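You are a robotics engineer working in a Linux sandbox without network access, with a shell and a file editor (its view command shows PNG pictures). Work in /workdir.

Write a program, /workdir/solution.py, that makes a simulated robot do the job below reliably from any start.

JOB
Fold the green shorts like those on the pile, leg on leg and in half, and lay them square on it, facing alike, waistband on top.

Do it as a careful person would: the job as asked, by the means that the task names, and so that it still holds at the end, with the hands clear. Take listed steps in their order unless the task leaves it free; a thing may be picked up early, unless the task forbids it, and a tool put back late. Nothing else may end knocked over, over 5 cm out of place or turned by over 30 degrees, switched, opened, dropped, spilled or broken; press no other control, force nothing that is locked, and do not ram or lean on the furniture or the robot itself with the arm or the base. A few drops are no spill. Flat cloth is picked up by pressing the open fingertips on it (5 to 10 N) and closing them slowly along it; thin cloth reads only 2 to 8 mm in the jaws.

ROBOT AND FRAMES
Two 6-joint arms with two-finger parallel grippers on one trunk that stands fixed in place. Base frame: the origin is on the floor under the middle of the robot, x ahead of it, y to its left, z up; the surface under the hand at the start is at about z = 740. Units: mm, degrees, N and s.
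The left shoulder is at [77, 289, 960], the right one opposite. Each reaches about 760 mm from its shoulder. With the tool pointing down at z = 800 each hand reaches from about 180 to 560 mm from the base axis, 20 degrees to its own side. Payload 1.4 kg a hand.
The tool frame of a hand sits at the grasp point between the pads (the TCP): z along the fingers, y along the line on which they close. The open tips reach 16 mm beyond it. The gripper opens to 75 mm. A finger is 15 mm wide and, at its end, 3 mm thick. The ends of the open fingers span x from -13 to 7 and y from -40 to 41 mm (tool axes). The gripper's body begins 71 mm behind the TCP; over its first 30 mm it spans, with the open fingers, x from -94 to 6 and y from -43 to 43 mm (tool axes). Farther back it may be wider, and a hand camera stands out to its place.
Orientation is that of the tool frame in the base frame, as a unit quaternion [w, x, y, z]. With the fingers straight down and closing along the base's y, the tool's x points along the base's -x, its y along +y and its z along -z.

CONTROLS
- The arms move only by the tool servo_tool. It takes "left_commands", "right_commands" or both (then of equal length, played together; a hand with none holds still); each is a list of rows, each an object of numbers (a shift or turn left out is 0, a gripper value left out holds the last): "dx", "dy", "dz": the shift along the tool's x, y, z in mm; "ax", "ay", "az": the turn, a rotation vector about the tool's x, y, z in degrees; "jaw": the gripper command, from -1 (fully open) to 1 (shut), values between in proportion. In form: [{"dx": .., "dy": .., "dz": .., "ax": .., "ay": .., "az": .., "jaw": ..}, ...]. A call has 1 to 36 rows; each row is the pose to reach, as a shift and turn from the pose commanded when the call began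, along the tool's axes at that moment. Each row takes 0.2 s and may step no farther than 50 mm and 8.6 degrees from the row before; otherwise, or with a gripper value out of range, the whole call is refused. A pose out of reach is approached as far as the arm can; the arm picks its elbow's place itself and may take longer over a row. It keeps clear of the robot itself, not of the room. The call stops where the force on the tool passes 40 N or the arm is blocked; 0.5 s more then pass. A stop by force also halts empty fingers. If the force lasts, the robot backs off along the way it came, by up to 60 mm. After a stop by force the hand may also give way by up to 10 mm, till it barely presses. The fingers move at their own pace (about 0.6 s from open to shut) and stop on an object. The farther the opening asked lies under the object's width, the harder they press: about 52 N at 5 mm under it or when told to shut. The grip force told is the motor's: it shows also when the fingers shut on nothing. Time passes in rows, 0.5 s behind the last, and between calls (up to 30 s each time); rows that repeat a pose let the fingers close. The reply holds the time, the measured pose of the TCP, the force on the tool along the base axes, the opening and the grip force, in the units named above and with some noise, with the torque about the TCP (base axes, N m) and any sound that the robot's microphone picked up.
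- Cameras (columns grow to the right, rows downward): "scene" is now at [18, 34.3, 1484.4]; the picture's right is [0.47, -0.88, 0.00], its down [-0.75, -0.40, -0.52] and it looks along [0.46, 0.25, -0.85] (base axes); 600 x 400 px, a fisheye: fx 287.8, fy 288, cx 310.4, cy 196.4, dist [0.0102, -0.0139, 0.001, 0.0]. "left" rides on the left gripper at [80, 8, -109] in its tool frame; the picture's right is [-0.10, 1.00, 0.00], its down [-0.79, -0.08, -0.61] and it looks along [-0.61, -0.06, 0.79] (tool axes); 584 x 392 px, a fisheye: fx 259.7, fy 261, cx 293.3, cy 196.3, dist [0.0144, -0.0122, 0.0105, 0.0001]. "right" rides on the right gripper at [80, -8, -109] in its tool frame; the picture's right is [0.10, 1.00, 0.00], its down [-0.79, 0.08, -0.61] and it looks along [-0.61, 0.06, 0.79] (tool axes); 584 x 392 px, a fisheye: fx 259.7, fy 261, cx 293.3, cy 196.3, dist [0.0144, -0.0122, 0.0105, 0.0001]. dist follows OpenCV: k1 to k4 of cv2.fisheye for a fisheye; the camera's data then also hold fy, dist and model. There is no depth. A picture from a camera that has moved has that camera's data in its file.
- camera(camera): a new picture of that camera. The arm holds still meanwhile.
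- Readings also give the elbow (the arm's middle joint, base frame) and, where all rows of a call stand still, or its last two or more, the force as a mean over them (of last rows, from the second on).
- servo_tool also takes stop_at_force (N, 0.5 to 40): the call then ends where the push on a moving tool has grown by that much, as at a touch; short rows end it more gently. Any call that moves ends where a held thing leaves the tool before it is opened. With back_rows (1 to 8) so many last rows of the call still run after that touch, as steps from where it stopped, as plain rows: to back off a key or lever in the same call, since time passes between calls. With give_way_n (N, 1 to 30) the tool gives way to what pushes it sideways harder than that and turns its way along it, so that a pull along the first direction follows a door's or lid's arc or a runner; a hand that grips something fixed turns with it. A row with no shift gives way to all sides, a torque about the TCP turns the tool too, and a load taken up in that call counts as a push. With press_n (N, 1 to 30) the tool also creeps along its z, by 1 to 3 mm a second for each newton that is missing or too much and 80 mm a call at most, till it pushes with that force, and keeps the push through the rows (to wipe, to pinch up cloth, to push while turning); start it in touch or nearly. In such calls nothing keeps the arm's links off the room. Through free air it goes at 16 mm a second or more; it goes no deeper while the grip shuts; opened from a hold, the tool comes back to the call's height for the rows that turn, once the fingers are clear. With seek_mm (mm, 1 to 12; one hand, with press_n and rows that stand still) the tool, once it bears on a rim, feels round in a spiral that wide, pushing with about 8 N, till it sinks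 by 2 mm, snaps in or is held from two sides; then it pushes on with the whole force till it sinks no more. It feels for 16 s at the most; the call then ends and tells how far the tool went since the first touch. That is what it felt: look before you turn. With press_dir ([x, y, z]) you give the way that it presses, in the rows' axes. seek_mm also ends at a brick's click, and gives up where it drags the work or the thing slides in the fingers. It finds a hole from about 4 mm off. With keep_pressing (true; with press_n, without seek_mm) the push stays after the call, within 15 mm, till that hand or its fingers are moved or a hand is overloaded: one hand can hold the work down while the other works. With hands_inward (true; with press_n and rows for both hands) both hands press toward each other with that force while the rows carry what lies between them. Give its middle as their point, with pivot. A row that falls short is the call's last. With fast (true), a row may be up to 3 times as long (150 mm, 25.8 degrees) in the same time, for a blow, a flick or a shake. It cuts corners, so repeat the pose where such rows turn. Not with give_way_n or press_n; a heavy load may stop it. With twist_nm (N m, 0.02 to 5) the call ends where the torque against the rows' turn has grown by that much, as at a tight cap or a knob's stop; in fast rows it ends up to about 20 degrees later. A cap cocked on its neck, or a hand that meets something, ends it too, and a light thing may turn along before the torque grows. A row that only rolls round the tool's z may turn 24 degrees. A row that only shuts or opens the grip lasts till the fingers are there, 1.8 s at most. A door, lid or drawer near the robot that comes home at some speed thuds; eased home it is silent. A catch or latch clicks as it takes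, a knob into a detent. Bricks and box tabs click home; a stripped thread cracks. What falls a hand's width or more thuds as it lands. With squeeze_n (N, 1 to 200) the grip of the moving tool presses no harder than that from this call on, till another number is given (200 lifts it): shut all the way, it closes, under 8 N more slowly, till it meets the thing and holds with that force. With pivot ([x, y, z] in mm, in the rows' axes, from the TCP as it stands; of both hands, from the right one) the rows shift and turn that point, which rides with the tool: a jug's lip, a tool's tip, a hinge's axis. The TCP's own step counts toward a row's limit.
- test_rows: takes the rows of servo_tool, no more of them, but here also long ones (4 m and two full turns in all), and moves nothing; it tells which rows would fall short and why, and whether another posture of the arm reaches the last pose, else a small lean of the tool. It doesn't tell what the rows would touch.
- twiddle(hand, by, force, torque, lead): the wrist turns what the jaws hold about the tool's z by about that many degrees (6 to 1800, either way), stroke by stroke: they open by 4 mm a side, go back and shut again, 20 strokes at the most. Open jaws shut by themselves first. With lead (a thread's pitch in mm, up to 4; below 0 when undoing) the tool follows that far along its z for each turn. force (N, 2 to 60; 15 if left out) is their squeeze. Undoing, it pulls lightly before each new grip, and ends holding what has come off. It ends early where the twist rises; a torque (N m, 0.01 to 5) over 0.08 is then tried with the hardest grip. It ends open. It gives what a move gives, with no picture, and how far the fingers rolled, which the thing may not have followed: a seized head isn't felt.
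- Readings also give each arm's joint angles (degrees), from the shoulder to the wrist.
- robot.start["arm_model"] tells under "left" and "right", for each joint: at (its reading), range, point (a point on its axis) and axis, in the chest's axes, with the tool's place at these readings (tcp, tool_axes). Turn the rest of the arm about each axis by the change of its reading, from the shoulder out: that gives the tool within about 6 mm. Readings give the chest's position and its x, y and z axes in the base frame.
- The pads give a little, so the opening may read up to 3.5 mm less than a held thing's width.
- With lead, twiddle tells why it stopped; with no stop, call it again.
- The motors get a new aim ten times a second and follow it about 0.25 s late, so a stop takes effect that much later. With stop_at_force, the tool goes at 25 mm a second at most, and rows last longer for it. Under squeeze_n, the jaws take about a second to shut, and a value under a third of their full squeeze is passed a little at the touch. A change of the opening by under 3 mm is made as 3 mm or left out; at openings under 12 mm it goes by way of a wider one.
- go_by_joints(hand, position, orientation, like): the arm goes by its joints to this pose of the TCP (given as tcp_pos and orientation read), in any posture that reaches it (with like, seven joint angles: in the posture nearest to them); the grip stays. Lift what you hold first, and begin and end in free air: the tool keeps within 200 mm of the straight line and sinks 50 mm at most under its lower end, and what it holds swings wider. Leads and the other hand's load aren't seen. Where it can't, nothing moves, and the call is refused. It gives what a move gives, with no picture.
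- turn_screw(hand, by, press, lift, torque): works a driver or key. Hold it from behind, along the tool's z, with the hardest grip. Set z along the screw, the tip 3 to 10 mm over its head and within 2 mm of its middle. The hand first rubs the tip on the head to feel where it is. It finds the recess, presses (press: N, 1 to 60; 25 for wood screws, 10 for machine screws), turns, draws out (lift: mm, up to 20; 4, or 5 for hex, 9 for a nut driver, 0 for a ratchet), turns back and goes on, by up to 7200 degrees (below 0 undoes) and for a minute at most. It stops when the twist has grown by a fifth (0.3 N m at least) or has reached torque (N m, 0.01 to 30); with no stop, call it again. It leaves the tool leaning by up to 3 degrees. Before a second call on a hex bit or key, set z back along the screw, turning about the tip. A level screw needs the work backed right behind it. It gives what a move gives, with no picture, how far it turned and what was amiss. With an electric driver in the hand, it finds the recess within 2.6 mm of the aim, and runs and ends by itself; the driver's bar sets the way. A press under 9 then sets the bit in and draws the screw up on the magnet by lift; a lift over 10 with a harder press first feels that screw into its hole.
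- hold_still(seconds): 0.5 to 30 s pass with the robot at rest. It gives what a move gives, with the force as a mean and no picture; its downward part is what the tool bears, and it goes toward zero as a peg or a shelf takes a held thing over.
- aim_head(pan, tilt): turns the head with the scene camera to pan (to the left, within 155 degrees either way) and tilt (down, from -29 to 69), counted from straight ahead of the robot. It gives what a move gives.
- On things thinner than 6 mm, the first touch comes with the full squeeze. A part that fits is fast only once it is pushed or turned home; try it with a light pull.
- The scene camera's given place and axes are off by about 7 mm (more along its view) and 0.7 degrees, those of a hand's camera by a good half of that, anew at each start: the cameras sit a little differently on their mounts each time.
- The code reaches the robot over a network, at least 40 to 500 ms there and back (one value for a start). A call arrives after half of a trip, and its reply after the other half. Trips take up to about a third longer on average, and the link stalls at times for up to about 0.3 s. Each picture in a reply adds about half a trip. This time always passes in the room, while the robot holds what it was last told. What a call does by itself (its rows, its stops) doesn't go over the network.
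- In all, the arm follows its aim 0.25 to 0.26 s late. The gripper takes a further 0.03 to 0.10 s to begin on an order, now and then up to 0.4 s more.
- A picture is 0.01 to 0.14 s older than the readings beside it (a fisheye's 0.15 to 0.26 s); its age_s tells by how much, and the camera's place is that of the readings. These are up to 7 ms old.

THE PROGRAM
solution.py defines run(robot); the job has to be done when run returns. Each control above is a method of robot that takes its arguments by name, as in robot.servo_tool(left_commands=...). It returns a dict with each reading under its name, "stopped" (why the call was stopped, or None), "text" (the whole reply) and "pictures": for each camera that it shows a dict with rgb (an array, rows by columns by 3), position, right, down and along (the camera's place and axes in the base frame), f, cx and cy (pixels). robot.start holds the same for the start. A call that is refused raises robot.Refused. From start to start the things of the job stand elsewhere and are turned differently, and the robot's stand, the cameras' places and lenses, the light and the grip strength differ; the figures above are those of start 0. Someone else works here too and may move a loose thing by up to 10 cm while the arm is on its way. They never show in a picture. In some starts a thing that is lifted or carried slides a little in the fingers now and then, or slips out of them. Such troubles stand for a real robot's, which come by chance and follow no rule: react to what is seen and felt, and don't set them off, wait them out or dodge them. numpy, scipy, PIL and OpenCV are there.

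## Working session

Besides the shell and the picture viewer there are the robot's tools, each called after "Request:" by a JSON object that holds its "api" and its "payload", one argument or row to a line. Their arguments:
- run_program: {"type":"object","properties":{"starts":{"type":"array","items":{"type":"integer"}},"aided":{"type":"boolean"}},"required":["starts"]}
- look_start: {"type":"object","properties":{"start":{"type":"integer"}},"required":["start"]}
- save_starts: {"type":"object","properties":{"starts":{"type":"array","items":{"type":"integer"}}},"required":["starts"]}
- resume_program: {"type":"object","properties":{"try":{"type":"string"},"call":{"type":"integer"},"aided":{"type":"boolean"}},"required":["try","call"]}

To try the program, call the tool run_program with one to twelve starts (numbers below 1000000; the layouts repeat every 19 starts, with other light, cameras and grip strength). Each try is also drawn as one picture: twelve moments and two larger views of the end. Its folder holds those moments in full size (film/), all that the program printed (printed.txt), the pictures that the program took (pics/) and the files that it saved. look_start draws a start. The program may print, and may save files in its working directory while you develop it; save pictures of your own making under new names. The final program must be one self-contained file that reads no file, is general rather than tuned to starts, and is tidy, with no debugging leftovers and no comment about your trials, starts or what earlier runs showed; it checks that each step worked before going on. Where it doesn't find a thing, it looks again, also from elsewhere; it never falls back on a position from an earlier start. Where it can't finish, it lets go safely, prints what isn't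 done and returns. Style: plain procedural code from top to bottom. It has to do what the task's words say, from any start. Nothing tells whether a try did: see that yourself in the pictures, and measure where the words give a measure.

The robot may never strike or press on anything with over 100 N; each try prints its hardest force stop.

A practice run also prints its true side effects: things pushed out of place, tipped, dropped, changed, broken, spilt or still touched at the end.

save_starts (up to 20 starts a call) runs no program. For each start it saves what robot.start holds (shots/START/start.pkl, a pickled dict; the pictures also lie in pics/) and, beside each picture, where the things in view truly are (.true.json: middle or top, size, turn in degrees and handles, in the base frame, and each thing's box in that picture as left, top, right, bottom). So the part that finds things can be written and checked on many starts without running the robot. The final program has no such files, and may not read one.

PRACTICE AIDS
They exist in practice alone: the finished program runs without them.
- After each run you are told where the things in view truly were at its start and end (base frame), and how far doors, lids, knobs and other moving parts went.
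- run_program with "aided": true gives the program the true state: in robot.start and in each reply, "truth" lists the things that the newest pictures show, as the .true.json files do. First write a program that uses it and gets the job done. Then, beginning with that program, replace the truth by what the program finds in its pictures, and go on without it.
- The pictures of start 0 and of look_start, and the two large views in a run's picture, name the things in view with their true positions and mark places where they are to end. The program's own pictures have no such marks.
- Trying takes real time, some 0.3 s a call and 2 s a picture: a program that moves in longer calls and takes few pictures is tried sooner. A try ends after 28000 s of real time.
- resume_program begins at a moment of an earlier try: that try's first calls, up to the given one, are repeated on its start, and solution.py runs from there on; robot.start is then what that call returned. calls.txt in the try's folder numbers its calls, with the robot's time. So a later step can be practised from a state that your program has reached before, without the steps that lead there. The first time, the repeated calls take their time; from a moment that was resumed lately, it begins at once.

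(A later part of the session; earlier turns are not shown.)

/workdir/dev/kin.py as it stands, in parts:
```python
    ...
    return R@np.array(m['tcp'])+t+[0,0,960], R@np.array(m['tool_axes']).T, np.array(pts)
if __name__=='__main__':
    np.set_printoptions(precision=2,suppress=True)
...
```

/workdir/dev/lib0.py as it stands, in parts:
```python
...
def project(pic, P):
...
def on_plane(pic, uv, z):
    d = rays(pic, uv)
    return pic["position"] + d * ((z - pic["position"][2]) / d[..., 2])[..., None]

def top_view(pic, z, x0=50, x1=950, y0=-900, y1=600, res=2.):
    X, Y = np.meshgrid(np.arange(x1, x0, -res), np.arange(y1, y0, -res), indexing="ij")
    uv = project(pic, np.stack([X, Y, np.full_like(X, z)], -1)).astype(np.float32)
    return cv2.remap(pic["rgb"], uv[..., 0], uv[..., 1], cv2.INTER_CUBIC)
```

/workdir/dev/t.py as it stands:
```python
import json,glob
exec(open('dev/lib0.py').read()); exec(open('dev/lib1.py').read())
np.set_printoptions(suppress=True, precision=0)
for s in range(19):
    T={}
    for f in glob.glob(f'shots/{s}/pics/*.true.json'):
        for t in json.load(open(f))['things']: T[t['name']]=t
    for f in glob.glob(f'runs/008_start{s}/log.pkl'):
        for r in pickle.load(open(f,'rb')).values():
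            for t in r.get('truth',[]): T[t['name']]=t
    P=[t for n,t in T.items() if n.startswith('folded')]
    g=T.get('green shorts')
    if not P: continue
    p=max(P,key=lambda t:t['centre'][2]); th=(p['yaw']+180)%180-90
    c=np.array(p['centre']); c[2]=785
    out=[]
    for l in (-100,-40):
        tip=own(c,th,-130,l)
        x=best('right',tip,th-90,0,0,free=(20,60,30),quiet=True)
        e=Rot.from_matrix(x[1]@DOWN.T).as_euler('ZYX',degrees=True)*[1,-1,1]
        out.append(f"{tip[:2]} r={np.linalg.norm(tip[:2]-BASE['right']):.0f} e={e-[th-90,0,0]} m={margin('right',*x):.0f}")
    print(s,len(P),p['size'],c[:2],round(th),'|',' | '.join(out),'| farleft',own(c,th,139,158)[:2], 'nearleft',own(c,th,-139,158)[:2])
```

```bash
cd /workdir; python3 dev/t.py; python3 - <<'E'
import json,glob,pickle,numpy as np
for s in range(19):
    T={}
    for f in glob.glob(f'shots/{s}/pics/*.true.json'):
        for t in json.load(open(f))['things']: T[t['name']]=t
    for f in glob.glob(f'runs/008_start{s}/log.pkl'):
        for r in pickle.load(open(f,'rb')).values():
            for t in r.get('truth',[]): T[t['name']]=t
    g=T.get('green shorts')
    c=np.array(g['own_corners'])
    hem, waist = (c[0] + c[1]) / 2, (c[2] + c[3]) / 2
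    th=np.degrees(np.arctan2(*(waist - hem)[1::-1]))
    print(s,list(T),hem.round(),waist.round(),round(th,1), np.linalg.norm(c[0]-c[1]).round(), np.linalg.norm(c[2]-c[3]).round())
print(json.dumps(T,indent=0)[:3000])
E
```

```text
0 2 [317.0, 278.0, 16.0] [ 399. -588.] 12 | [ 293. -713.] r=474 e=[ 0. -0.  0.] m=16 | [ 280. -654.] r=417 e=[ 0. -0.  0.] m=32 | farleft [ 502. -405.] nearleft [ 230. -462.]
1 2 [317.0, 278.0, 16.0] [ 385. -619.] 8 | [ 270. -736.] r=484 e=[-0.  2.  0.] m=18 | [ 262. -677.] r=427 e=[ 0. -0.  0.] m=30 | farleft [ 501. -443.] nearleft [ 225. -482.]
2 2 [317.0, 278.0, 16.0] [ 407. -653.] -2 | [ 274. -748.] r=497 e=[0. 5. 0.] m=20 | [ 276. -688.] r=444 e=[ 0. -0.  0.] m=27 | farleft [ 551. -500.] nearleft [ 274. -490.]
3 2 [317.0, 278.0, 16.0] [ 420. -612.] 13 | [ 316. -739.] r=508 e=[0. 7. 0.] m=22 | [ 302. -680.] r=451 e=[ 0. -0.  0.] m=24 | farleft [ 520. -427.] nearleft [ 249. -489.]
4 2 [317.0, 278.0, 16.0] [ 368. -527.] 5 | [ 247. -638.] r=386 e=[ 0. -0.  0.] m=38 | [ 242. -578.] r=332 e=[ 0. -0.  0.] m=46 | farleft [ 493. -357.] nearleft [ 216. -382.]
5 2 [317.0, 278.0, 16.0] [ 426. -542.] -13 | [ 277. -610.] r=378 e=[ 0. -0.  0.] m=41 | [ 290. -552.] r=341 e=[ 0. -0.  0.] m=46 | farleft [ 597. -419.] nearleft [ 326. -357.]
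6 2 [317.0, 278.0, 16.0] [ 395. -586.] -14 | [ 245. -652.] r=397 e=[ 0. -0.  0.] m=37 | [ 259. -593.] r=355 e=[ 0. -0.  0.] m=44 | farleft [ 568. -466.] nearleft [ 298. -399.]
7 2 [317.0, 278.0, 16.0] [ 420. -514.] 13 | [ 316. -641.] r=426 e=[ 0. -0.  0.] m=31 | [ 302. -582.] r=372 e=[ 0. -0.  0.] m=40 | farleft [ 520. -329.] nearleft [ 249. -391.]
8 2 [317.0, 278.0, 16.0] [ 448. -529.] 9 | [ 335. -648.] r=444 e=[ 0. -0.  0.] m=27 | [ 326. -589.] r=393 e=[ 0. -0.  0.] m=37 | farleft [ 561. -351.] nearleft [ 286. -395.]
9 2 [317.0, 278.0, 16.0] [ 405. -728.] 26 | [ 332. -875.] r=636 e=[ 0. 38. -0.] m=28 | [ 306. -821.] r=576 e=[ 0. 22.  0.] m=22 | farleft [ 461. -525.] nearleft [ 211. -647.]
10 2 [317.0, 278.0, 16.0] [ 424. -669.] 25 | [ 348. -815.] r=590 e=[-2. 25.  2.] m=20 | [ 323. -760.] r=530 e=[ 0. 12.  0.] m=22 | farleft [ 483. -467.] nearleft [ 231. -585.]
11 2 [317.0, 278.0, 16.0] [ 433. -636.] 4 | [ 310. -745.] r=510 e=[-0.  7.  2.] m=24 | [ 306. -685.] r=457 e=[ 0. -0.  0.] m=23 | farleft [ 561. -469.] nearleft [ 283. -488.]
13 2 [317.0, 278.0, 16.0] [ 364. -491.] -22 | [ 206. -535.] r=277 e=[ 0. -0.  0.] m=51 | [ 228. -479.] r=246 e=[ 0. -0.  0.] m=42 | farleft [ 552. -397.] nearleft [ 294. -292.]
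14 1 [317.0, 278.0, 16.0] [ 440. -527.] 4 | [ 317. -636.] r=423 e=[ 0. -0.  0.] m=32 | [ 313. -576.] r=374 e=[ 0. -0.  0.] m=41 | farleft [ 568. -360.] nearleft [ 290. -379.]
17 2 [317.0, 278.0, 16.0] [ 440. -484.] -3 | [ 305. -577.] r=370 e=[ 0. -0.  0.] m=42 | [ 308. -517.] r=330 e=[ 0. -0.  0.] m=47 | farleft [ 587. -333.] nearleft [ 309. -319.]
0 ['green shorts', 'folded beige shorts', 'folded blue shorts'] [226.  28. 746.] [704.   0. 749.] -3.2 634.0 394.0
1 ['green shorts', 'folded beige shorts', 'folded blue shorts'] [290. -80. 746.] [769. -53. 749.] 3.2 634.0 393.0
2 ['green shorts', 'folded beige shorts', 'folded blue shorts'] [224. -24. 746.] [696.  54. 749.] 9.5 634.0 393.0
3 ['green shorts', 'folded beige shorts', 'folded blue shorts'] [253.  74. 747.] [726.   2. 749.] -8.5 634.0 393.0
4 ['green shorts', 'folded beige shorts', 'folded blue shorts'] [268.  18. 746.] [747.  44. 749.] 3.1 634.0 393.0
5 ['green shorts', 'folded beige shorts', 'folded blue shorts'] [196.  21. 746.] [672.  61. 749.] 4.8 634.0 394.0
6 ['green shorts', 'folded beige shorts', 'folded blue shorts'] [222.  10. 746.] [701.  34. 749.] 2.9 634.0 393.0
7 ['green shorts', 'folded beige shorts', 'folded blue shorts'] [309.  60. 746.] [786. 104. 749.] 5.4 634.0 393.0
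8 ['green shorts', 'folded beige shorts', 'folded blue shorts'] [294. 144. 746.] [773. 121. 749.] -2.7 634.0 392.0
9 ['green shorts', 'folded beige shorts', 'folded blue shorts'] [222. -20. 746.] [699. -74. 749.] -6.4 634.0 393.0
10 ['green shorts', 'folded beige shorts', 'folded blue shorts'] [256. -78. 746.] [728.   6. 749.] 10.1 634.0 392.0
11 ['green shorts', 'folded beige shorts', 'folded blue shorts'] [236.  74. 746.] [711.  10. 749.] -7.7 634.0 393.0
12 ['green shorts'] [279.  69. 746.] [748. 165. 749.] 11.6 633.0 392.0
13 ['green shorts', 'folded beige shorts', 'folded blue shorts'] [218. 126. 746.] [697. 146. 749.] 2.3 634.0 392.0
14 ['green shorts', 'folded beige shorts'] [242.  86. 746.] [714. 176. 749.] 10.7 635.0 392.0
15 ['green shorts'] [224.  14. 746.] [703. -10. 749.] -2.9 634.0 392.0
16 ['green shorts'] [236.  -6. 746.] [714.   2. 749.] 1.0 634.0 392.0
17 ['green shorts', 'folded beige shorts', 'folded blue shorts'] [202.  76. 746.] [680. 102. 749.] 3.0 634.0 394.0
18 ['green shorts'] [234.  62. 746.] [708.  -9. 749.] -8.5 634.0 392.0
{
"green shorts": {
"name": "green shorts",
"centre": [
469.0,
27.0,
743.0
],
"corners": [
[
188.0,
-252.0,
746.0
],
[
679.0,
-203.0,
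747.0
],
[
736.0,
185.0,
751.0
],
[
279.0,
375.0,
746.0
]
],
"top_z": 758.0,
"own_corners": [
[
279.0,
375.0,
746.0
],
[
188.0,
-252.0,
746.0
],
[
679.0,
-203.0,
747.0
],
[
736.0,
185.0,
751.0
]
],
"lies_open": 1.0,
"neck": [
708.0,
-7.0,
742.0
],
"box": [
78,
74,
459,
275
]
}
}
```

View /workdir/start0/pics/000_scene.png

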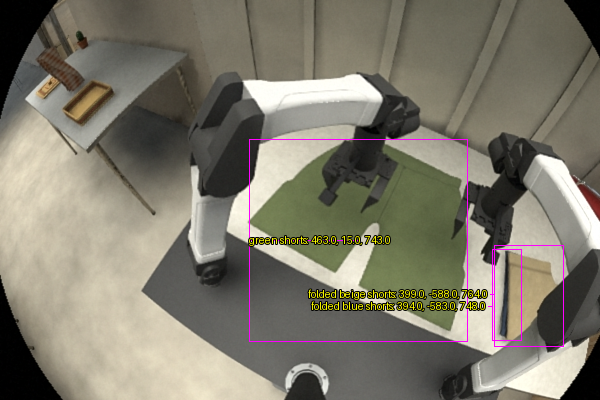

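```bash
cd /workdir; python3 - <<'E'
import pickle,glob,cv2,numpy as np
ims=[]
for s in (1,2,3,5,7,8,9,10,11,12,13,14):
    L=pickle.load(open(f'runs/008_start{s}/log.pkl','rb'))
    if s==1: print(L.keys())
    im=L['p0_58_scene']['pictures']['scene']['rgb'][...,::-1].copy()
    cv2.putText(im,str(s),(5,18),0,0.55,(0,255,255),2); ims.append(im)
cv2.imwrite('dev/a.png',np.vstack([np.hstack(ims[i:i+3]) for i in range(0,12,3)]))
E
```

```text
dict_keys(['p0_58_scene', 'p-30_58_scene', 'p-60_58_scene', 'p30_58_scene', 'p-15_69_scene', 'p-15_50_scene'])
```

View /workdir/dev/a.png

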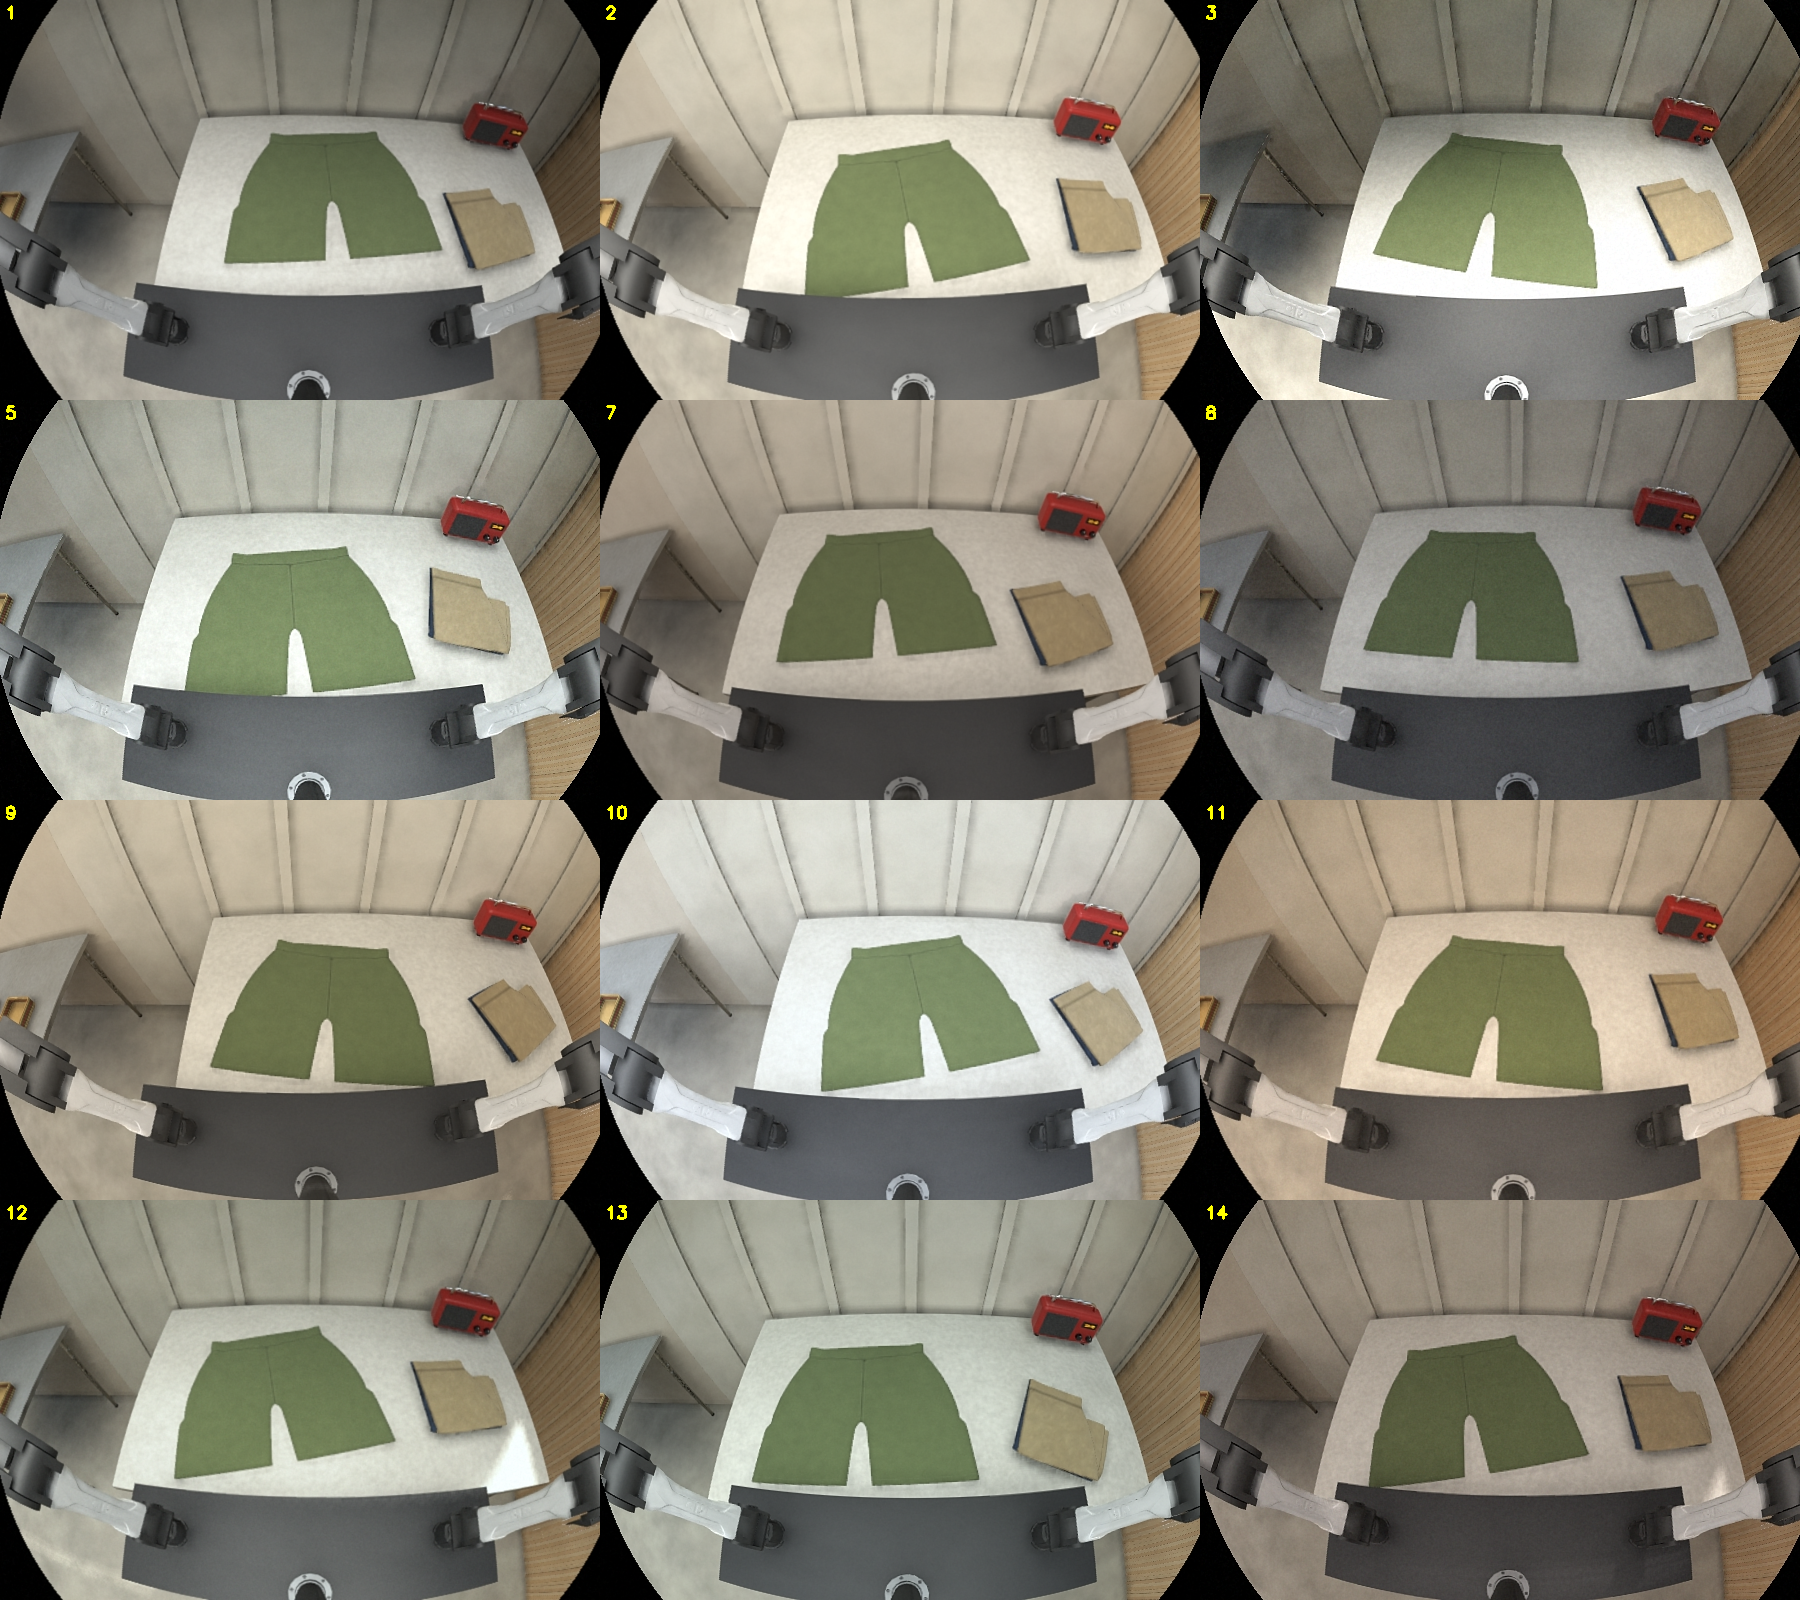

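```bash
cd /workdir; python3 - <<'E'
import pickle,glob,cv2,numpy as np
exec(open('dev/lib0.py').read())
ims=[]
for s in (1,3,7,12):
    L=pickle.load(open(f'runs/008_start{s}/log.pkl','rb'))
    pic=L['p0_58_scene']['pictures']['scene']
    print({k:(np.round(v,4) if k!='rgb' and not isinstance(v,str) else '') for k,v in pic.items()})
    im=top_view(pic,895,-150,250,-520,520,1.2)[...,::-1].copy()
    for x in range(-150,250,50):
        for y in range(-500,501,50): cv2.circle(im,(int((520-y)/1.2),int((250-x)/1.2)),1,(0,0,255),-1)
    ims.append(im)
cv2.imwrite('dev/a.png',np.vstack([np.hstack(ims[i:i+2]) for i in range(0,4,2)]))
E
```

```text
{'position': array([2.720e+01, 1.000e-01, 1.485e+03]), 'right': array([ 0.0018, -1.    ,  0.    ]), 'down': array([-0.8484, -0.0015, -0.5294]), 'along': array([ 0.5294,  0.0009, -0.8484]), 'f': np.float64(287.8), 'cx': np.float64(310.4), 'cy': np.float64(196.4), 'fy': np.float64(288.0), 'dist': array([ 0.0102, -0.0139,  0.001 ,  0.    ]), 'model': '', 'age_s': np.float64(0.243), 'rgb': ''}
{'position': array([  27.3,    0. , 1485.1]), 'right': array([ 0., -1.,  0.]), 'down': array([-0.8472,  0.    , -0.5312]), 'along': array([ 0.5312,  0.    , -0.8472]), 'f': np.float64(287.8), 'cx': np.float64(310.4), 'cy': np.float64(196.4), 'fy': np.float64(288.0), 'dist': array([ 0.0102, -0.0139,  0.001 ,  0.    ]), 'model': '', 'age_s': np.float64(0.245), 'rgb': ''}
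{'position': array([  27.3,    0. , 1485.1]), 'right': array([-1.e-04, -1.e+00,  0.e+00]), 'down': array([-8.475e-01,  1.000e-04, -5.308e-01]), 'along': array([ 5.308e-01, -1.000e-04, -8.475e-01]), 'f': np.float64(287.8), 'cx': np.float64(310.4), 'cy': np.float64(196.4), 'fy': np.float64(288.0), 'dist': array([ 0.0102, -0.0139,  0.001 ,  0.    ]), 'model': '', 'age_s': np.float64(0.23), 'rgb': ''}
{'position': array([2.7100e+01, 1.0000e-01, 1.4849e+03]), 'right': array([ 0.0014, -1.    ,  0.    ]), 'down': array([-0.8488, -0.0012, -0.5287]), 'along': array([ 5.287e-01,  7.000e-04, -8.488e-01]), 'f': np.float64(287.8), 'cx': np.float64(310.4), 'cy': np.float64(196.4), 'fy': np.float64(288.0), 'dist': array([ 0.0102, -0.0139,  0.001 ,  0.    ]), 'model': '', 'age_s': np.float64(0.227), 'rgb': ''}
```

View /workdir/dev/a.png

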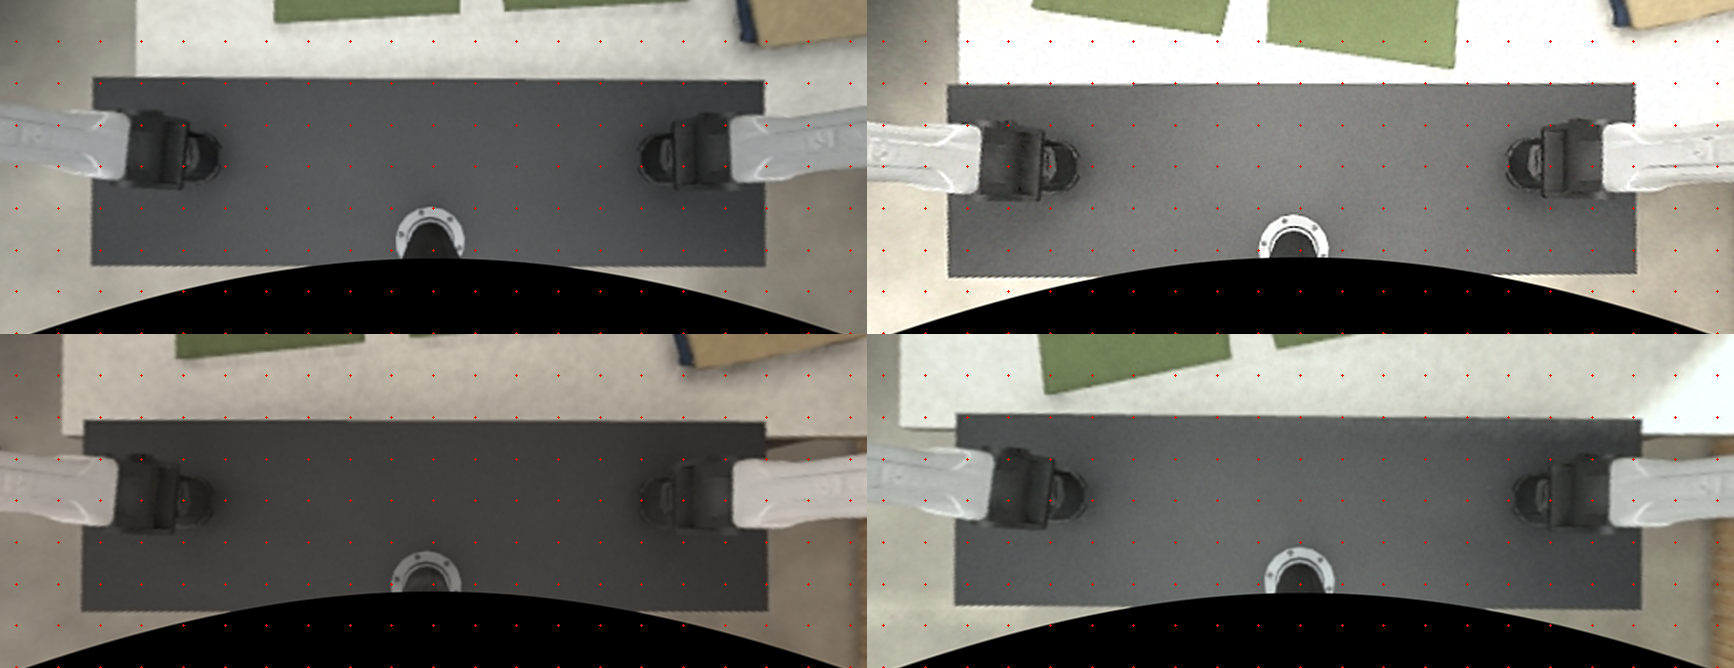

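```bash
cd /workdir; cat > dev/cal.py <<'E'
import pickle,glob,cv2,numpy as np
from scipy.optimize import least_squares
from scipy.ndimage import map_coordinates
exec(open('dev/lib0.py').read())
np.set_printoptions(suppress=True,precision=2,linewidth=200)
def fixed(pic,v):
    M=np.array([pic['right'],pic['down'],pic['along']]).T
    N=M@Rot.from_rotvec(v[3:6],degrees=True).as_matrix()
    s=1+(v[6]/100 if len(v)>6 else 0)
    return dict(pic,position=pic['position']+M@v[:3],right=N[:,0],down=N[:,1],along=N[:,2],f=pic['f']*s,fy=pic['fy']*s,
                cx=pic['cx']+(v[7] if len(v)>7 else 0),cy=pic['cy']+(v[8] if len(v)>7 else 0))
def plate_pts(g):
    xf,xb,w,z=g
    P=[];N=[]
    for y in np.linspace(-390,390,40): P.append((xf,y,z));N.append((1,0,0))
    for s in (-1,1):
        for y in np.linspace(250,390,10): P.append((xb,s*y,z));N.append((-1,0,0))
        for x in list(np.linspace(-60,10,8))+[122,128,134,140]: P.append((x,s*w,z));N.append((0,s,0))
    return np.array(P,float),np.array(N,float)
def edges(pic,P,N,reach):
    gray=np.asarray(pic['rgb'],float).mean(2)
    t=np.arange(-reach,reach+.01,.25)
    uv=project(pic,P[:,None]+N[:,None]*t[:,None])
    v=map_coordinates(gray,[uv[...,1],uv[...,0]],order=3,mode='nearest')
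    d=v[:,8:]-v[:,:-8]
    i=d.argmax(1)
    return uv[np.arange(len(P)),i+4],d.max(1)
def green(pic):
    c=pic['rgb'].astype(np.float32)
    return c[...,1]-(c[...,0]*.75+c[...,2]*.25)
def corners(pic,tr):
    # corners of the shorts by line fits
    res=1.
    im=top_view(pic,744,100,900,-500,550,res).astype(np.float32)
    hsv=cv2.cvtColor(im/255,cv2.COLOR_RGB2HSV)
    m=((hsv[...,0]>60)&(hsv[...,0]<140)&(hsv[...,1]>.22)).astype(np.uint8)
    c=max(cv2.findContours(m,0,1)[0],key=cv2.contourArea)[:,0]
    X=np.stack([900-c[:,1]*res,550-c[:,0]*res],1)
    T=np.array(tr['own_corners']); cen=T.mean(0)[:2]
    out=[]
    for q in T:
        d=q[:2]-cen; 
        hem=(T[0]+T[1]-T[2]-T[3])[:2]; hem/=np.linalg.norm(hem); lat=np.array([-hem[1],hem[0]])
        d=np.sign(d@hem)*hem+np.sign(d@lat)*lat
        out.append(X[np.argmax(X@d)])
    return project(pic,np.c_[out,np.full(4,744)]),T
if __name__=='__main__':
    D=[]
    G=np.array([150,-75,410,895.])
    for s in (1,2,3,5,7,8,9,10,11,12,13,14):
        L=pickle.load(open(f'runs/008_start{s}/log.pkl','rb'))
        r=L['p0_58_scene']; pic=r['pictures']['scene']
        tr=[t for t in r['truth'] if t['name'].startswith('green')][0]
        P,N=plate_pts(G)
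        uv,st=edges(pic,P,N,22)
        cu,T=corners(pic,tr)
        ok=T[:,0]>195
        D.append((s,pic,uv,st,cu[ok],T[ok]))
    pickle.dump(D,open('dev/cal.pkl','wb'))
    def plate_res(pic,uv,g):
        P,N=plate_pts(g)
        return ((on_plane(pic,uv,g[3])-P)*N).sum(1)
    for nv,sig in ((6,[5,5,8,.5,.5,.5]),(7,[5,5,8,.5,.5,.5,1.]),(9,[5,5,8,.5,.5,.5,1.,2,2])):
        sig=np.array(sig)
        def res(x):
            g=x[:4]; out=[]
            for i,(s,pic,uv,st,cu,T) in enumerate(D):
                v=x[5+i*nv:5+(i+1)*nv]; p=fixed(pic,v)
                Q=on_plane(p,cu,746)[:,:2]; 
                ins=(T[:,:2]-T[:,:2].mean(0)); ins/=np.linalg.norm(ins,axis=1)[:,None]
                out+=[plate_res(p,uv,g)/1.5,((Q-T[:,:2]+x[4]*ins)/2).ravel(),v/sig]
            return np.concatenate(out)
        x=least_squares(res,np.r_[G,0,np.zeros(nv*len(D))],loss='soft_l1',x_scale='jac').x
        print('nv',nv,'G',x[:5],'cost',np.minimum(res(x)**2,4).sum()); V=x[5:].reshape(-1,nv); print(V.mean(0),V.std(0))
        g=x[:4]
        for i,(s,pic,uv,st,cu,T) in enumerate(D):
            v=least_squares(lambda v:np.r_[plate_res(fixed(pic,v),uv,g)/1.5,v/sig],np.zeros(nv),loss='soft_l1').x
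            print(s,'raw',(on_plane(pic,cu,746)-T)[:,:2].ravel().round(),'plate',(on_plane(fixed(pic,v),cu,746)-T)[:,:2].ravel().round(), 'rms',np.median(abs(plate_res(fixed(pic,v),uv,g))).round(2))
E
python3 dev/cal.py
```

```text
nv 6 G [  30.4    27.12    5.88 1476.2     5.  ] cost 153.43020884612272
[-0.01 -1.    0.8  -0.03  0.26 -0.15] [0.07 0.1  0.67 0.28 0.49 0.41]
1 raw [  3.  -2.   0.  17. -15.  16.  -5.  -1.] plate [  5.  -2.   2.  17. -14.  16.  -4.  -2.] rms 0.01
2 raw [ 4.  1. -4.  6. -3. -4.] plate [ 5.  1. -3.  6. -2. -4.] rms 0.02
3 raw [ 0. 14. -1. 12.  3. 16. 10. 15.] plate [ 1. 13. -0. 12.  4. 16. 11. 15.] rms 0.01
5 raw [ 2. 12. -3. 16.  6.  9.] plate [ 4. 12. -1. 16.  8.  9.] rms 0.02
7 raw [ -6.   8.  -9.  17. -22.  16. -11.   6.] plate [ -4.   8.  -8.  17. -21.  16. -10.   6.] rms 0.01
8 raw [  1. -23.   2.  -8.  -5.  -7.  -2. -20.] plate [  2. -23.   3.  -8.  -4.  -7.  -1. -20.] rms 0.01
9 raw [  6. -23.   5.   3.   1.  -9.] plate [  7. -22.   7.   2.   3.  -9.] rms 0.05
10 raw [ -2.   1.  -7.  18. -21.  14. -10.   1.] plate [ -1.   1.  -5.  18. -20.  14.  -8.   1.] rms 0.01
11 raw [ 2. -7.  6. 14.  3.  1.] plate [ 4. -7.  7. 14.  4.  1.] rms 0.02
12 raw [ 4.  2. -3.  4. -4.  1.  9.  0.] plate [ 6.  2. -1.  4. -3.  1. 10. -0.] rms 0.02
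13 raw [-0.  9. -3.  9.  0. 14.  4. 12.] plate [ 1.  9. -1. 10.  1. 14.  5. 12.] rms 0.01
14 raw [ -2.  15. -10.   3.   2.  -5.] plate [-0. 14. -9.  3.  3. -5.] rms 0.03
nv 7 G [  28.73   28.95   -0.4  1486.39    5.04] cost 117.09049766578826
[ 0.02 -1.81  0.01 -0.06  0.23 -0.1  -0.04] [0.07 0.1  0.6  0.27 0.46 0.48 0.85]
1 raw [  3.  -2.   0.  17. -15.  16.  -5.  -1.] plate [  5.  -2.   2.  17. -13.  15.  -3.  -1.] rms 0.0
2 raw [ 4.  1. -4.  6. -3. -4.] plate [ 6.  1. -2.  6. -1. -3.] rms 0.0
3 raw [ 0. 14. -1. 12.  3. 16. 10. 15.] plate [ 2. 14.  0. 11.  5. 16. 12. 16.] rms 0.0
5 raw [ 2. 12. -3. 16.  6.  9.] plate [ 4. 11. -0. 16.  9. 10.] rms 0.0
7 raw [ -6.   8.  -9.  17. -22.  16. -11.   6.] plate [ -4.   8.  -7.  16. -20.  16.  -9.   6.] rms 0.0
8 raw [  1. -23.   2.  -8.  -5.  -7.  -2. -20.] plate [  3. -23.   4.  -9.  -3.  -7.   0. -20.] rms 0.0
9 raw [  6. -23.   5.   3.   1.  -9.] plate [  8. -22.   8.   2.   4.  -9.] rms 0.0
10 raw [ -2.   1.  -7.  18. -21.  14. -10.   1.] plate [ -1.   2.  -5.  18. -19.  13.  -7.   2.] rms 0.0
11 raw [ 2. -7.  6. 14.  3.  1.] plate [ 4. -7.  9. 14.  6.  2.] rms 0.0
12 raw [ 4.  2. -3.  4. -4.  1.  9.  0.] plate [ 6.  2. -1.  3. -1.  1. 12.  0.] rms 0.0
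13 raw [-0.  9. -3.  9.  0. 14.  4. 12.] plate [ 1.  9. -1.  9.  3. 14.  7. 13.] rms 0.0
14 raw [ -2.  15. -10.   3.   2.  -5.] plate [ 0. 14. -7.  3.  5. -5.] rms 0.0
nv 9 G [  28.78   28.99   -0.38 1486.36    5.04] cost 111.75015610069528
[ 0.02 -1.84  0.04 -0.05  0.18 -0.09 -0.04 -0.25 -0.06] [0.07 0.1  0.6  0.18 0.29 0.48 0.85 0.9  0.49]
1 raw [  3.  -2.   0.  17. -15.  16.  -5.  -1.] plate [  5.  -2.   2.  17. -13.  15.  -2.  -1.] rms 0.0
2 raw [ 4.  1. -4.  6. -3. -4.] plate [ 6.  1. -2.  6. -1. -3.] rms 0.0
3 raw [ 0. 14. -1. 12.  3. 16. 10. 15.] plate [ 2. 14.  0. 11.  5. 16. 12. 16.] rms 0.0
5 raw [ 2. 12. -3. 16.  6.  9.] plate [ 4. 11. -0. 16.  9. 10.] rms 0.0
7 raw [ -6.   8.  -9.  17. -22.  16. -11.   6.] plate [ -4.   8.  -7.  16. -20.  16.  -9.   6.] rms 0.0
8 raw [  1. -23.   2.  -8.  -5.  -7.  -2. -20.] plate [  3. -23.   4.  -9.  -3.  -7.   0. -20.] rms 0.0
9 raw [  6. -23.   5.   3.   1.  -9.] plate [  8. -22.   8.   2.   4.  -9.] rms 0.0
10 raw [ -2.   1.  -7.  18. -21.  14. -10.   1.] plate [ -1.   2.  -5.  18. -18.  13.  -7.   2.] rms 0.0
11 raw [ 2. -7.  6. 14.  3.  1.] plate [ 4. -7.  9. 14.  6.  2.] rms 0.0
12 raw [ 4.  2. -3.  4. -4.  1.  9.  0.] plate [ 7.  2. -1.  3. -1.  1. 12.  0.] rms 0.0
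13 raw [-0.  9. -3.  9.  0. 14.  4. 12.] plate [ 1.  9. -1.  9.  3. 14.  7. 13.] rms 0.0
14 raw [ -2.  15. -10.   3.   2.  -5.] plate [ 0. 14. -7.  3.  5. -5.] rms 0.0
```

```bash
cd /workdir; sed -i 's|return ((on_plane(pic,uv,g\[3\])-P)\*N).sum(1)|return ((on_plane(pic,uv,g[3])-P)*N).sum(1)*590/(1485-g[3])|; s|            return np.concatenate(out)|            return np.concatenate(out+[[(g[3]-895)/15]])|' dev/cal.py; python3 dev/cal.py
```

```text
nv 6 G [153.74 -70.35 401.32 900.23   5.92] cost 350.7803850085104
[-0.07  0.38  3.77  0.08  0.15 -0.03] [2.67 3.28 8.2  0.31 0.34 0.44]
1 raw [  3.  -2.   0.  17. -15.  16.  -5.  -1.] plate [ 2. -6.  3.  9. -6. 10. -1. -4.] rms 0.31
2 raw [ 4.  1. -4.  6. -3. -4.] plate [ 3.  6. -2.  6.  5. -3.] rms 0.29
3 raw [ 0. 14. -1. 12.  3. 16. 10. 15.] plate [ 4. -4.  3.  4.  2.  7.  6. -0.] rms 0.29
5 raw [ 2. 12. -3. 16.  6.  9.] plate [ 2.  5. -3.  7.  5. -2.] rms 0.44
7 raw [ -6.   8.  -9.  17. -22.  16. -11.   6.] plate [  2.  -6.   1.   8. -10.   7.  -2.  -4.] rms 0.37
8 raw [  1. -23.   2.  -8.  -5.  -7.  -2. -20.] plate [ 6. -5.  4.  5. -2.  7.  6. -4.] rms 0.23
9 raw [  6. -23.   5.   3.   1.  -9.] plate [  6. -12.  12.  -1.  17.  -4.] rms 0.6
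10 raw [ -2.   1.  -7.  18. -21.  14. -10.   1.] plate [ 3. -4.  3.  9. -8.  8. -1. -2.] rms 0.31
11 raw [ 2. -7.  6. 14.  3.  1.] plate [  7. -10.  -2.  16.  -2.  -4.] rms 0.33
12 raw [ 4.  2. -3.  4. -4.  1.  9.  0.] plate [ 4. -5.  1.  6. -6.  5.  3. -2.] rms 0.25
13 raw [-0.  9. -3.  9.  0. 14.  4. 12.] plate [ 2. -7.  1.  5. -2.  8.  0. -0.] rms 0.27
14 raw [ -2.  15. -10.   3.   2.  -5.] plate [ 1. 10. -6.  4.  1. -2.] rms 0.34
nv 7 G [153.7  -69.44 399.79 901.75   6.53] cost 337.854103718027
[-0.15  0.12  2.1   0.07  0.15 -0.03  0.34] [2.62 3.3  5.92 0.31 0.34 0.44 0.47]
1 raw [  3.  -2.   0.  17. -15.  16.  -5.  -1.] plate [ 3. -6.  3.  9. -7. 10. -1. -4.] rms 0.31
2 raw [ 4.  1. -4.  6. -3. -4.] plate [ 4.  6. -3.  6.  4. -4.] rms 0.29
3 raw [ 0. 14. -1. 12.  3. 16. 10. 15.] plate [ 4. -5.  3.  5.  2.  7.  6. -1.] rms 0.27
5 raw [ 2. 12. -3. 16.  6.  9.] plate [ 3.  6. -4.  7.  5. -3.] rms 0.45
7 raw [ -6.   8.  -9.  17. -22.  16. -11.   6.] plate [  3.  -7.   2.   9. -11.   8.  -4.  -5.] rms 0.31
8 raw [  1. -23.   2.  -8.  -5.  -7.  -2. -20.] plate [ 6. -5.  4.  5. -2.  7.  6. -3.] rms 0.22
9 raw [  6. -23.   5.   3.   1.  -9.] plate [  6. -12.  11.  -1.  16.  -4.] rms 0.6
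10 raw [ -2.   1.  -7.  18. -21.  14. -10.   1.] plate [ 4. -4.  3. 10. -9.  8. -1. -2.] rms 0.28
11 raw [ 2. -7.  6. 14.  3.  1.] plate [  7. -11.  -2.  16.  -2.  -4.] rms 0.36
12 raw [ 4.  2. -3.  4. -4.  1.  9.  0.] plate [ 5. -5.  1.  7. -7.  5.  2. -3.] rms 0.22
13 raw [-0.  9. -3.  9.  0. 14.  4. 12.] plate [ 3. -8.  2.  5. -3.  8. -1. -2.] rms 0.27
14 raw [ -2.  15. -10.   3.   2.  -5.] plate [ 1. 10. -6.  4.  0. -3.] rms 0.34
nv 9 G [153.71 -69.6  399.93 901.81   6.47] cost 331.1147193672051
[-0.19 -0.38  1.41  0.13  0.15 -0.03  0.39 -0.03 -0.46] [2.37 3.05 6.45 0.32 0.31 0.43 0.43 0.59 1.25]
1 raw [  3.  -2.   0.  17. -15.  16.  -5.  -1.] plate [ 3. -6.  4.  9. -6. 10. -0. -4.] rms 0.32
2 raw [ 4.  1. -4.  6. -3. -4.] plate [ 4.  6. -2.  6.  5. -3.] rms 0.28
3 raw [ 0. 14. -1. 12.  3. 16. 10. 15.] plate [ 4. -5.  3.  5.  2.  7.  6. -1.] rms 0.26
5 raw [ 2. 12. -3. 16.  6.  9.] plate [ 3.  5. -3.  7.  5. -3.] rms 0.4
7 raw [ -6.   8.  -9.  17. -22.  16. -11.   6.] plate [  3.  -6.   2.   9. -11.   7.  -3.  -5.] rms 0.33
8 raw [  1. -23.   2.  -8.  -5.  -7.  -2. -20.] plate [ 5. -5.  4.  5. -2.  7.  6. -3.] rms 0.18
9 raw [  6. -23.   5.   3.   1.  -9.] plate [  4. -13.   5.   1.   9.  -5.] rms 0.59
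10 raw [ -2.   1.  -7.  18. -21.  14. -10.   1.] plate [ 4. -4.  4.  9. -7.  8.  0. -2.] rms 0.26
11 raw [ 2. -7.  6. 14.  3.  1.] plate [  7. -11.  -2.  16.  -2.  -4.] rms 0.35
12 raw [ 4.  2. -3.  4. -4.  1.  9.  0.] plate [ 5. -5.  1.  6. -7.  5.  2. -3.] rms 0.22
13 raw [-0.  9. -3.  9.  0. 14.  4. 12.] plate [ 3. -8.  2.  5. -2.  8.  0. -1.] rms 0.27
14 raw [ -2.  15. -10.   3.   2.  -5.] plate [ 1. 10. -5.  4.  2. -2.] rms 0.33
```

```bash
cd /workdir; ls runs; python3 - <<'E'
import pickle,glob,cv2,numpy as np
for f in sorted(glob.glob('runs/*_start0/log.pkl')):
    print(f,list(pickle.load(open(f,'rb'))))
E
```

```text
002_start1
003_start0
004_start0
005_start0
006_start17
007_start0
008_start1
008_start10
008_start11
008_start12
008_start13
008_start14
008_start2
008_start3
008_start5
008_start7
008_start8
008_start9
009_start0
010_start0
011_start0
012_start0
013_start0
014_start0
015_start0
016_start0
017_start0
018_start0
019_start0
020_start0
021_start0
022_start0
023_start0
024_start0
025_start0
026_start0
027_start0
028_start0
029_start0
030_start0
031_start0
032_start0
033_start0
runs/003_start0/log.pkl ['pile1', 'pile2', 'pile3', 's1', 's2', 's3']
runs/004_start0/log.pkl ['above_scene', 'above_left', 'pinched_scene', 'pinched_left', 'pinched_right']
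runs/005_start0/log.pkl ['pinched_scene', 'pinched_left', 'pinched_right', 'up100_scene', 'up100_left', 'up100_right', 'up200_scene', 'up200_left', 'up200_right']
runs/007_start0/log.pkl ['turn15_scene', 'turn50_scene', 'end_scene']
runs/009_start0/log.pkl ['slid_scene', 'pressrightleft_right', 'pressrightleft_left', 'pinchrightleft_right', 'pinchrightleft_left', 'pinched_scene']
runs/010_start0/log.pkl ['a_right', 'b_right']
runs/011_start0/log.pkl ['slid_scene', 'hem0_right', 'hem1_right', 'half_scene', 'waist0_left', 'waist1_left', 'pinched_scene']
runs/012_start0/log.pkl ['a_scene', 'b_scene', 'c_scene', 'c_left', 'c_right', 'd_scene']
runs/013_start0/log.pkl ['closed_scene', 'hem0_right', 'hem1_right', 'up_scene', 'up_right']
runs/014_start0/log.pkl ['hover_right', 't6_right', 't-8_right']
runs/015_start0/log.pkl ['hem0_right', 'hem1_right', 'up_scene', 'up_right']
runs/016_start0/log.pkl ['w0_left', 'w1_left', 'hang_scene', 'hang_left', 'hang_right', 'laid_scene', 'laid_left', 'laid_right', 'd_scene']
runs/018_start0/log.pkl ['closed_scene']
runs/019_start0/log.pkl ['p0_scene', 'p0_right', 'p1_scene', 'p1_right', 'p2_scene', 'p2_right', 'p3_scene', 'p3_right', 'p4_scene']
runs/020_start0/log.pkl ['w0_left', 'w1_left', 'hang_scene', 'hang_left', 'hang_right', 'laid_scene', 'laid_left', 'laid_right', 'd_scene']
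runs/021_start0/log.pkl ['d_scene']
runs/022_start0/log.pkl ['hang_scene', 'hang_right', 'd_scene']
runs/023_start0/log.pkl ['k0_scene', 'k1_scene', 'k2_scene', 'k3_scene', 'k4_scene']
runs/024_start0/log.pkl ['k0_scene', 'laid_scene', 'd_scene']
runs/025_start0/log.pkl ['x0_left', 'x0_right', 'x1_left', 'x1_right', 'pinched_scene', 'up_scene', 'up_left', 'up_right', 'hang_scene', 'hang_left', 'hang_right']
runs/026_start0/log.pkl ['x0_left', 'x0_right', 'x1_left', 'x1_right', 'pinched_scene', 'up_scene', 'up_left', 'up_right', 'hang_scene', 'hang_left', 'hang_right']
runs/027_start0/log.pkl ['k0_scene', 'k0_left', 'k0_right', 'laid_scene', 'laid_left', 'laid_right', 'd_scene', 'd_right']
runs/028_start0/log.pkl ['c0_right', 'c1_right', 'w0_left', 'w1_left', 'hang_scene', 'hang_left', 'hang_right']
runs/029_start0/log.pkl ['a_scene', 'a_left', 'b_scene', 'b_left', 'd_scene']
runs/030_start0/log.pkl ['x0_left', 'x0_right', 'x1_left', 'x1_right', 'hang_scene', 'hang_left', 'hang_right', 'laid_scene', 'laid_left', 'laid_right', 'd_scene', 'd_right']
runs/031_start0/log.pkl ['a_scene', 'a_left', 'a_right', 'b_scene', 'b_left', 'b_right', 'c_scene', 'c_left', 'c_right', 'd_scene', 'd_left', 'd_right']
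runs/032_start0/log.pkl ['k_scene', 'k_left', 'k_right', 'laid_scene', 'laid_left', 'laid_right', 'd_scene', 'd_right']
runs/033_start0/log.pkl ['s_scene', 't0_scene', 't0_right', 't1_scene', 't1_right', 't2_scene', 't2_right', 't3_scene', 't3_right', 't4_scene', 't4_right', 'up_right', 'd_scene']
```

```bash
cd /workdir; python3 - <<'E'
import pickle,glob,cv2,numpy as np
ims=[]
for run,k in (('013','closed_scene'),('014','hover_right'),('015','hem0_right'),('015','hem1_right'),('020','w0_left'),('020','w1_left'),('024','d_scene'),('029','a_left'),('029','d_scene'),('030','x0_left'),('030','x0_right'),('032','d_scene')):
    r=pickle.load(open(f'runs/{run}_start0/log.pkl','rb'))[k]
    im=cv2.resize(list(r['pictures'].values())[0]['rgb'][...,::-1],(600,400))
    cv2.putText(im,run+k,(5,18),0,0.55,(0,255,255),2); ims.append(im)
cv2.imwrite('dev/a.png',np.vstack([np.hstack(ims[i:i+3]) for i in range(0,12,3)]))
E
```

```text
(no output)
```

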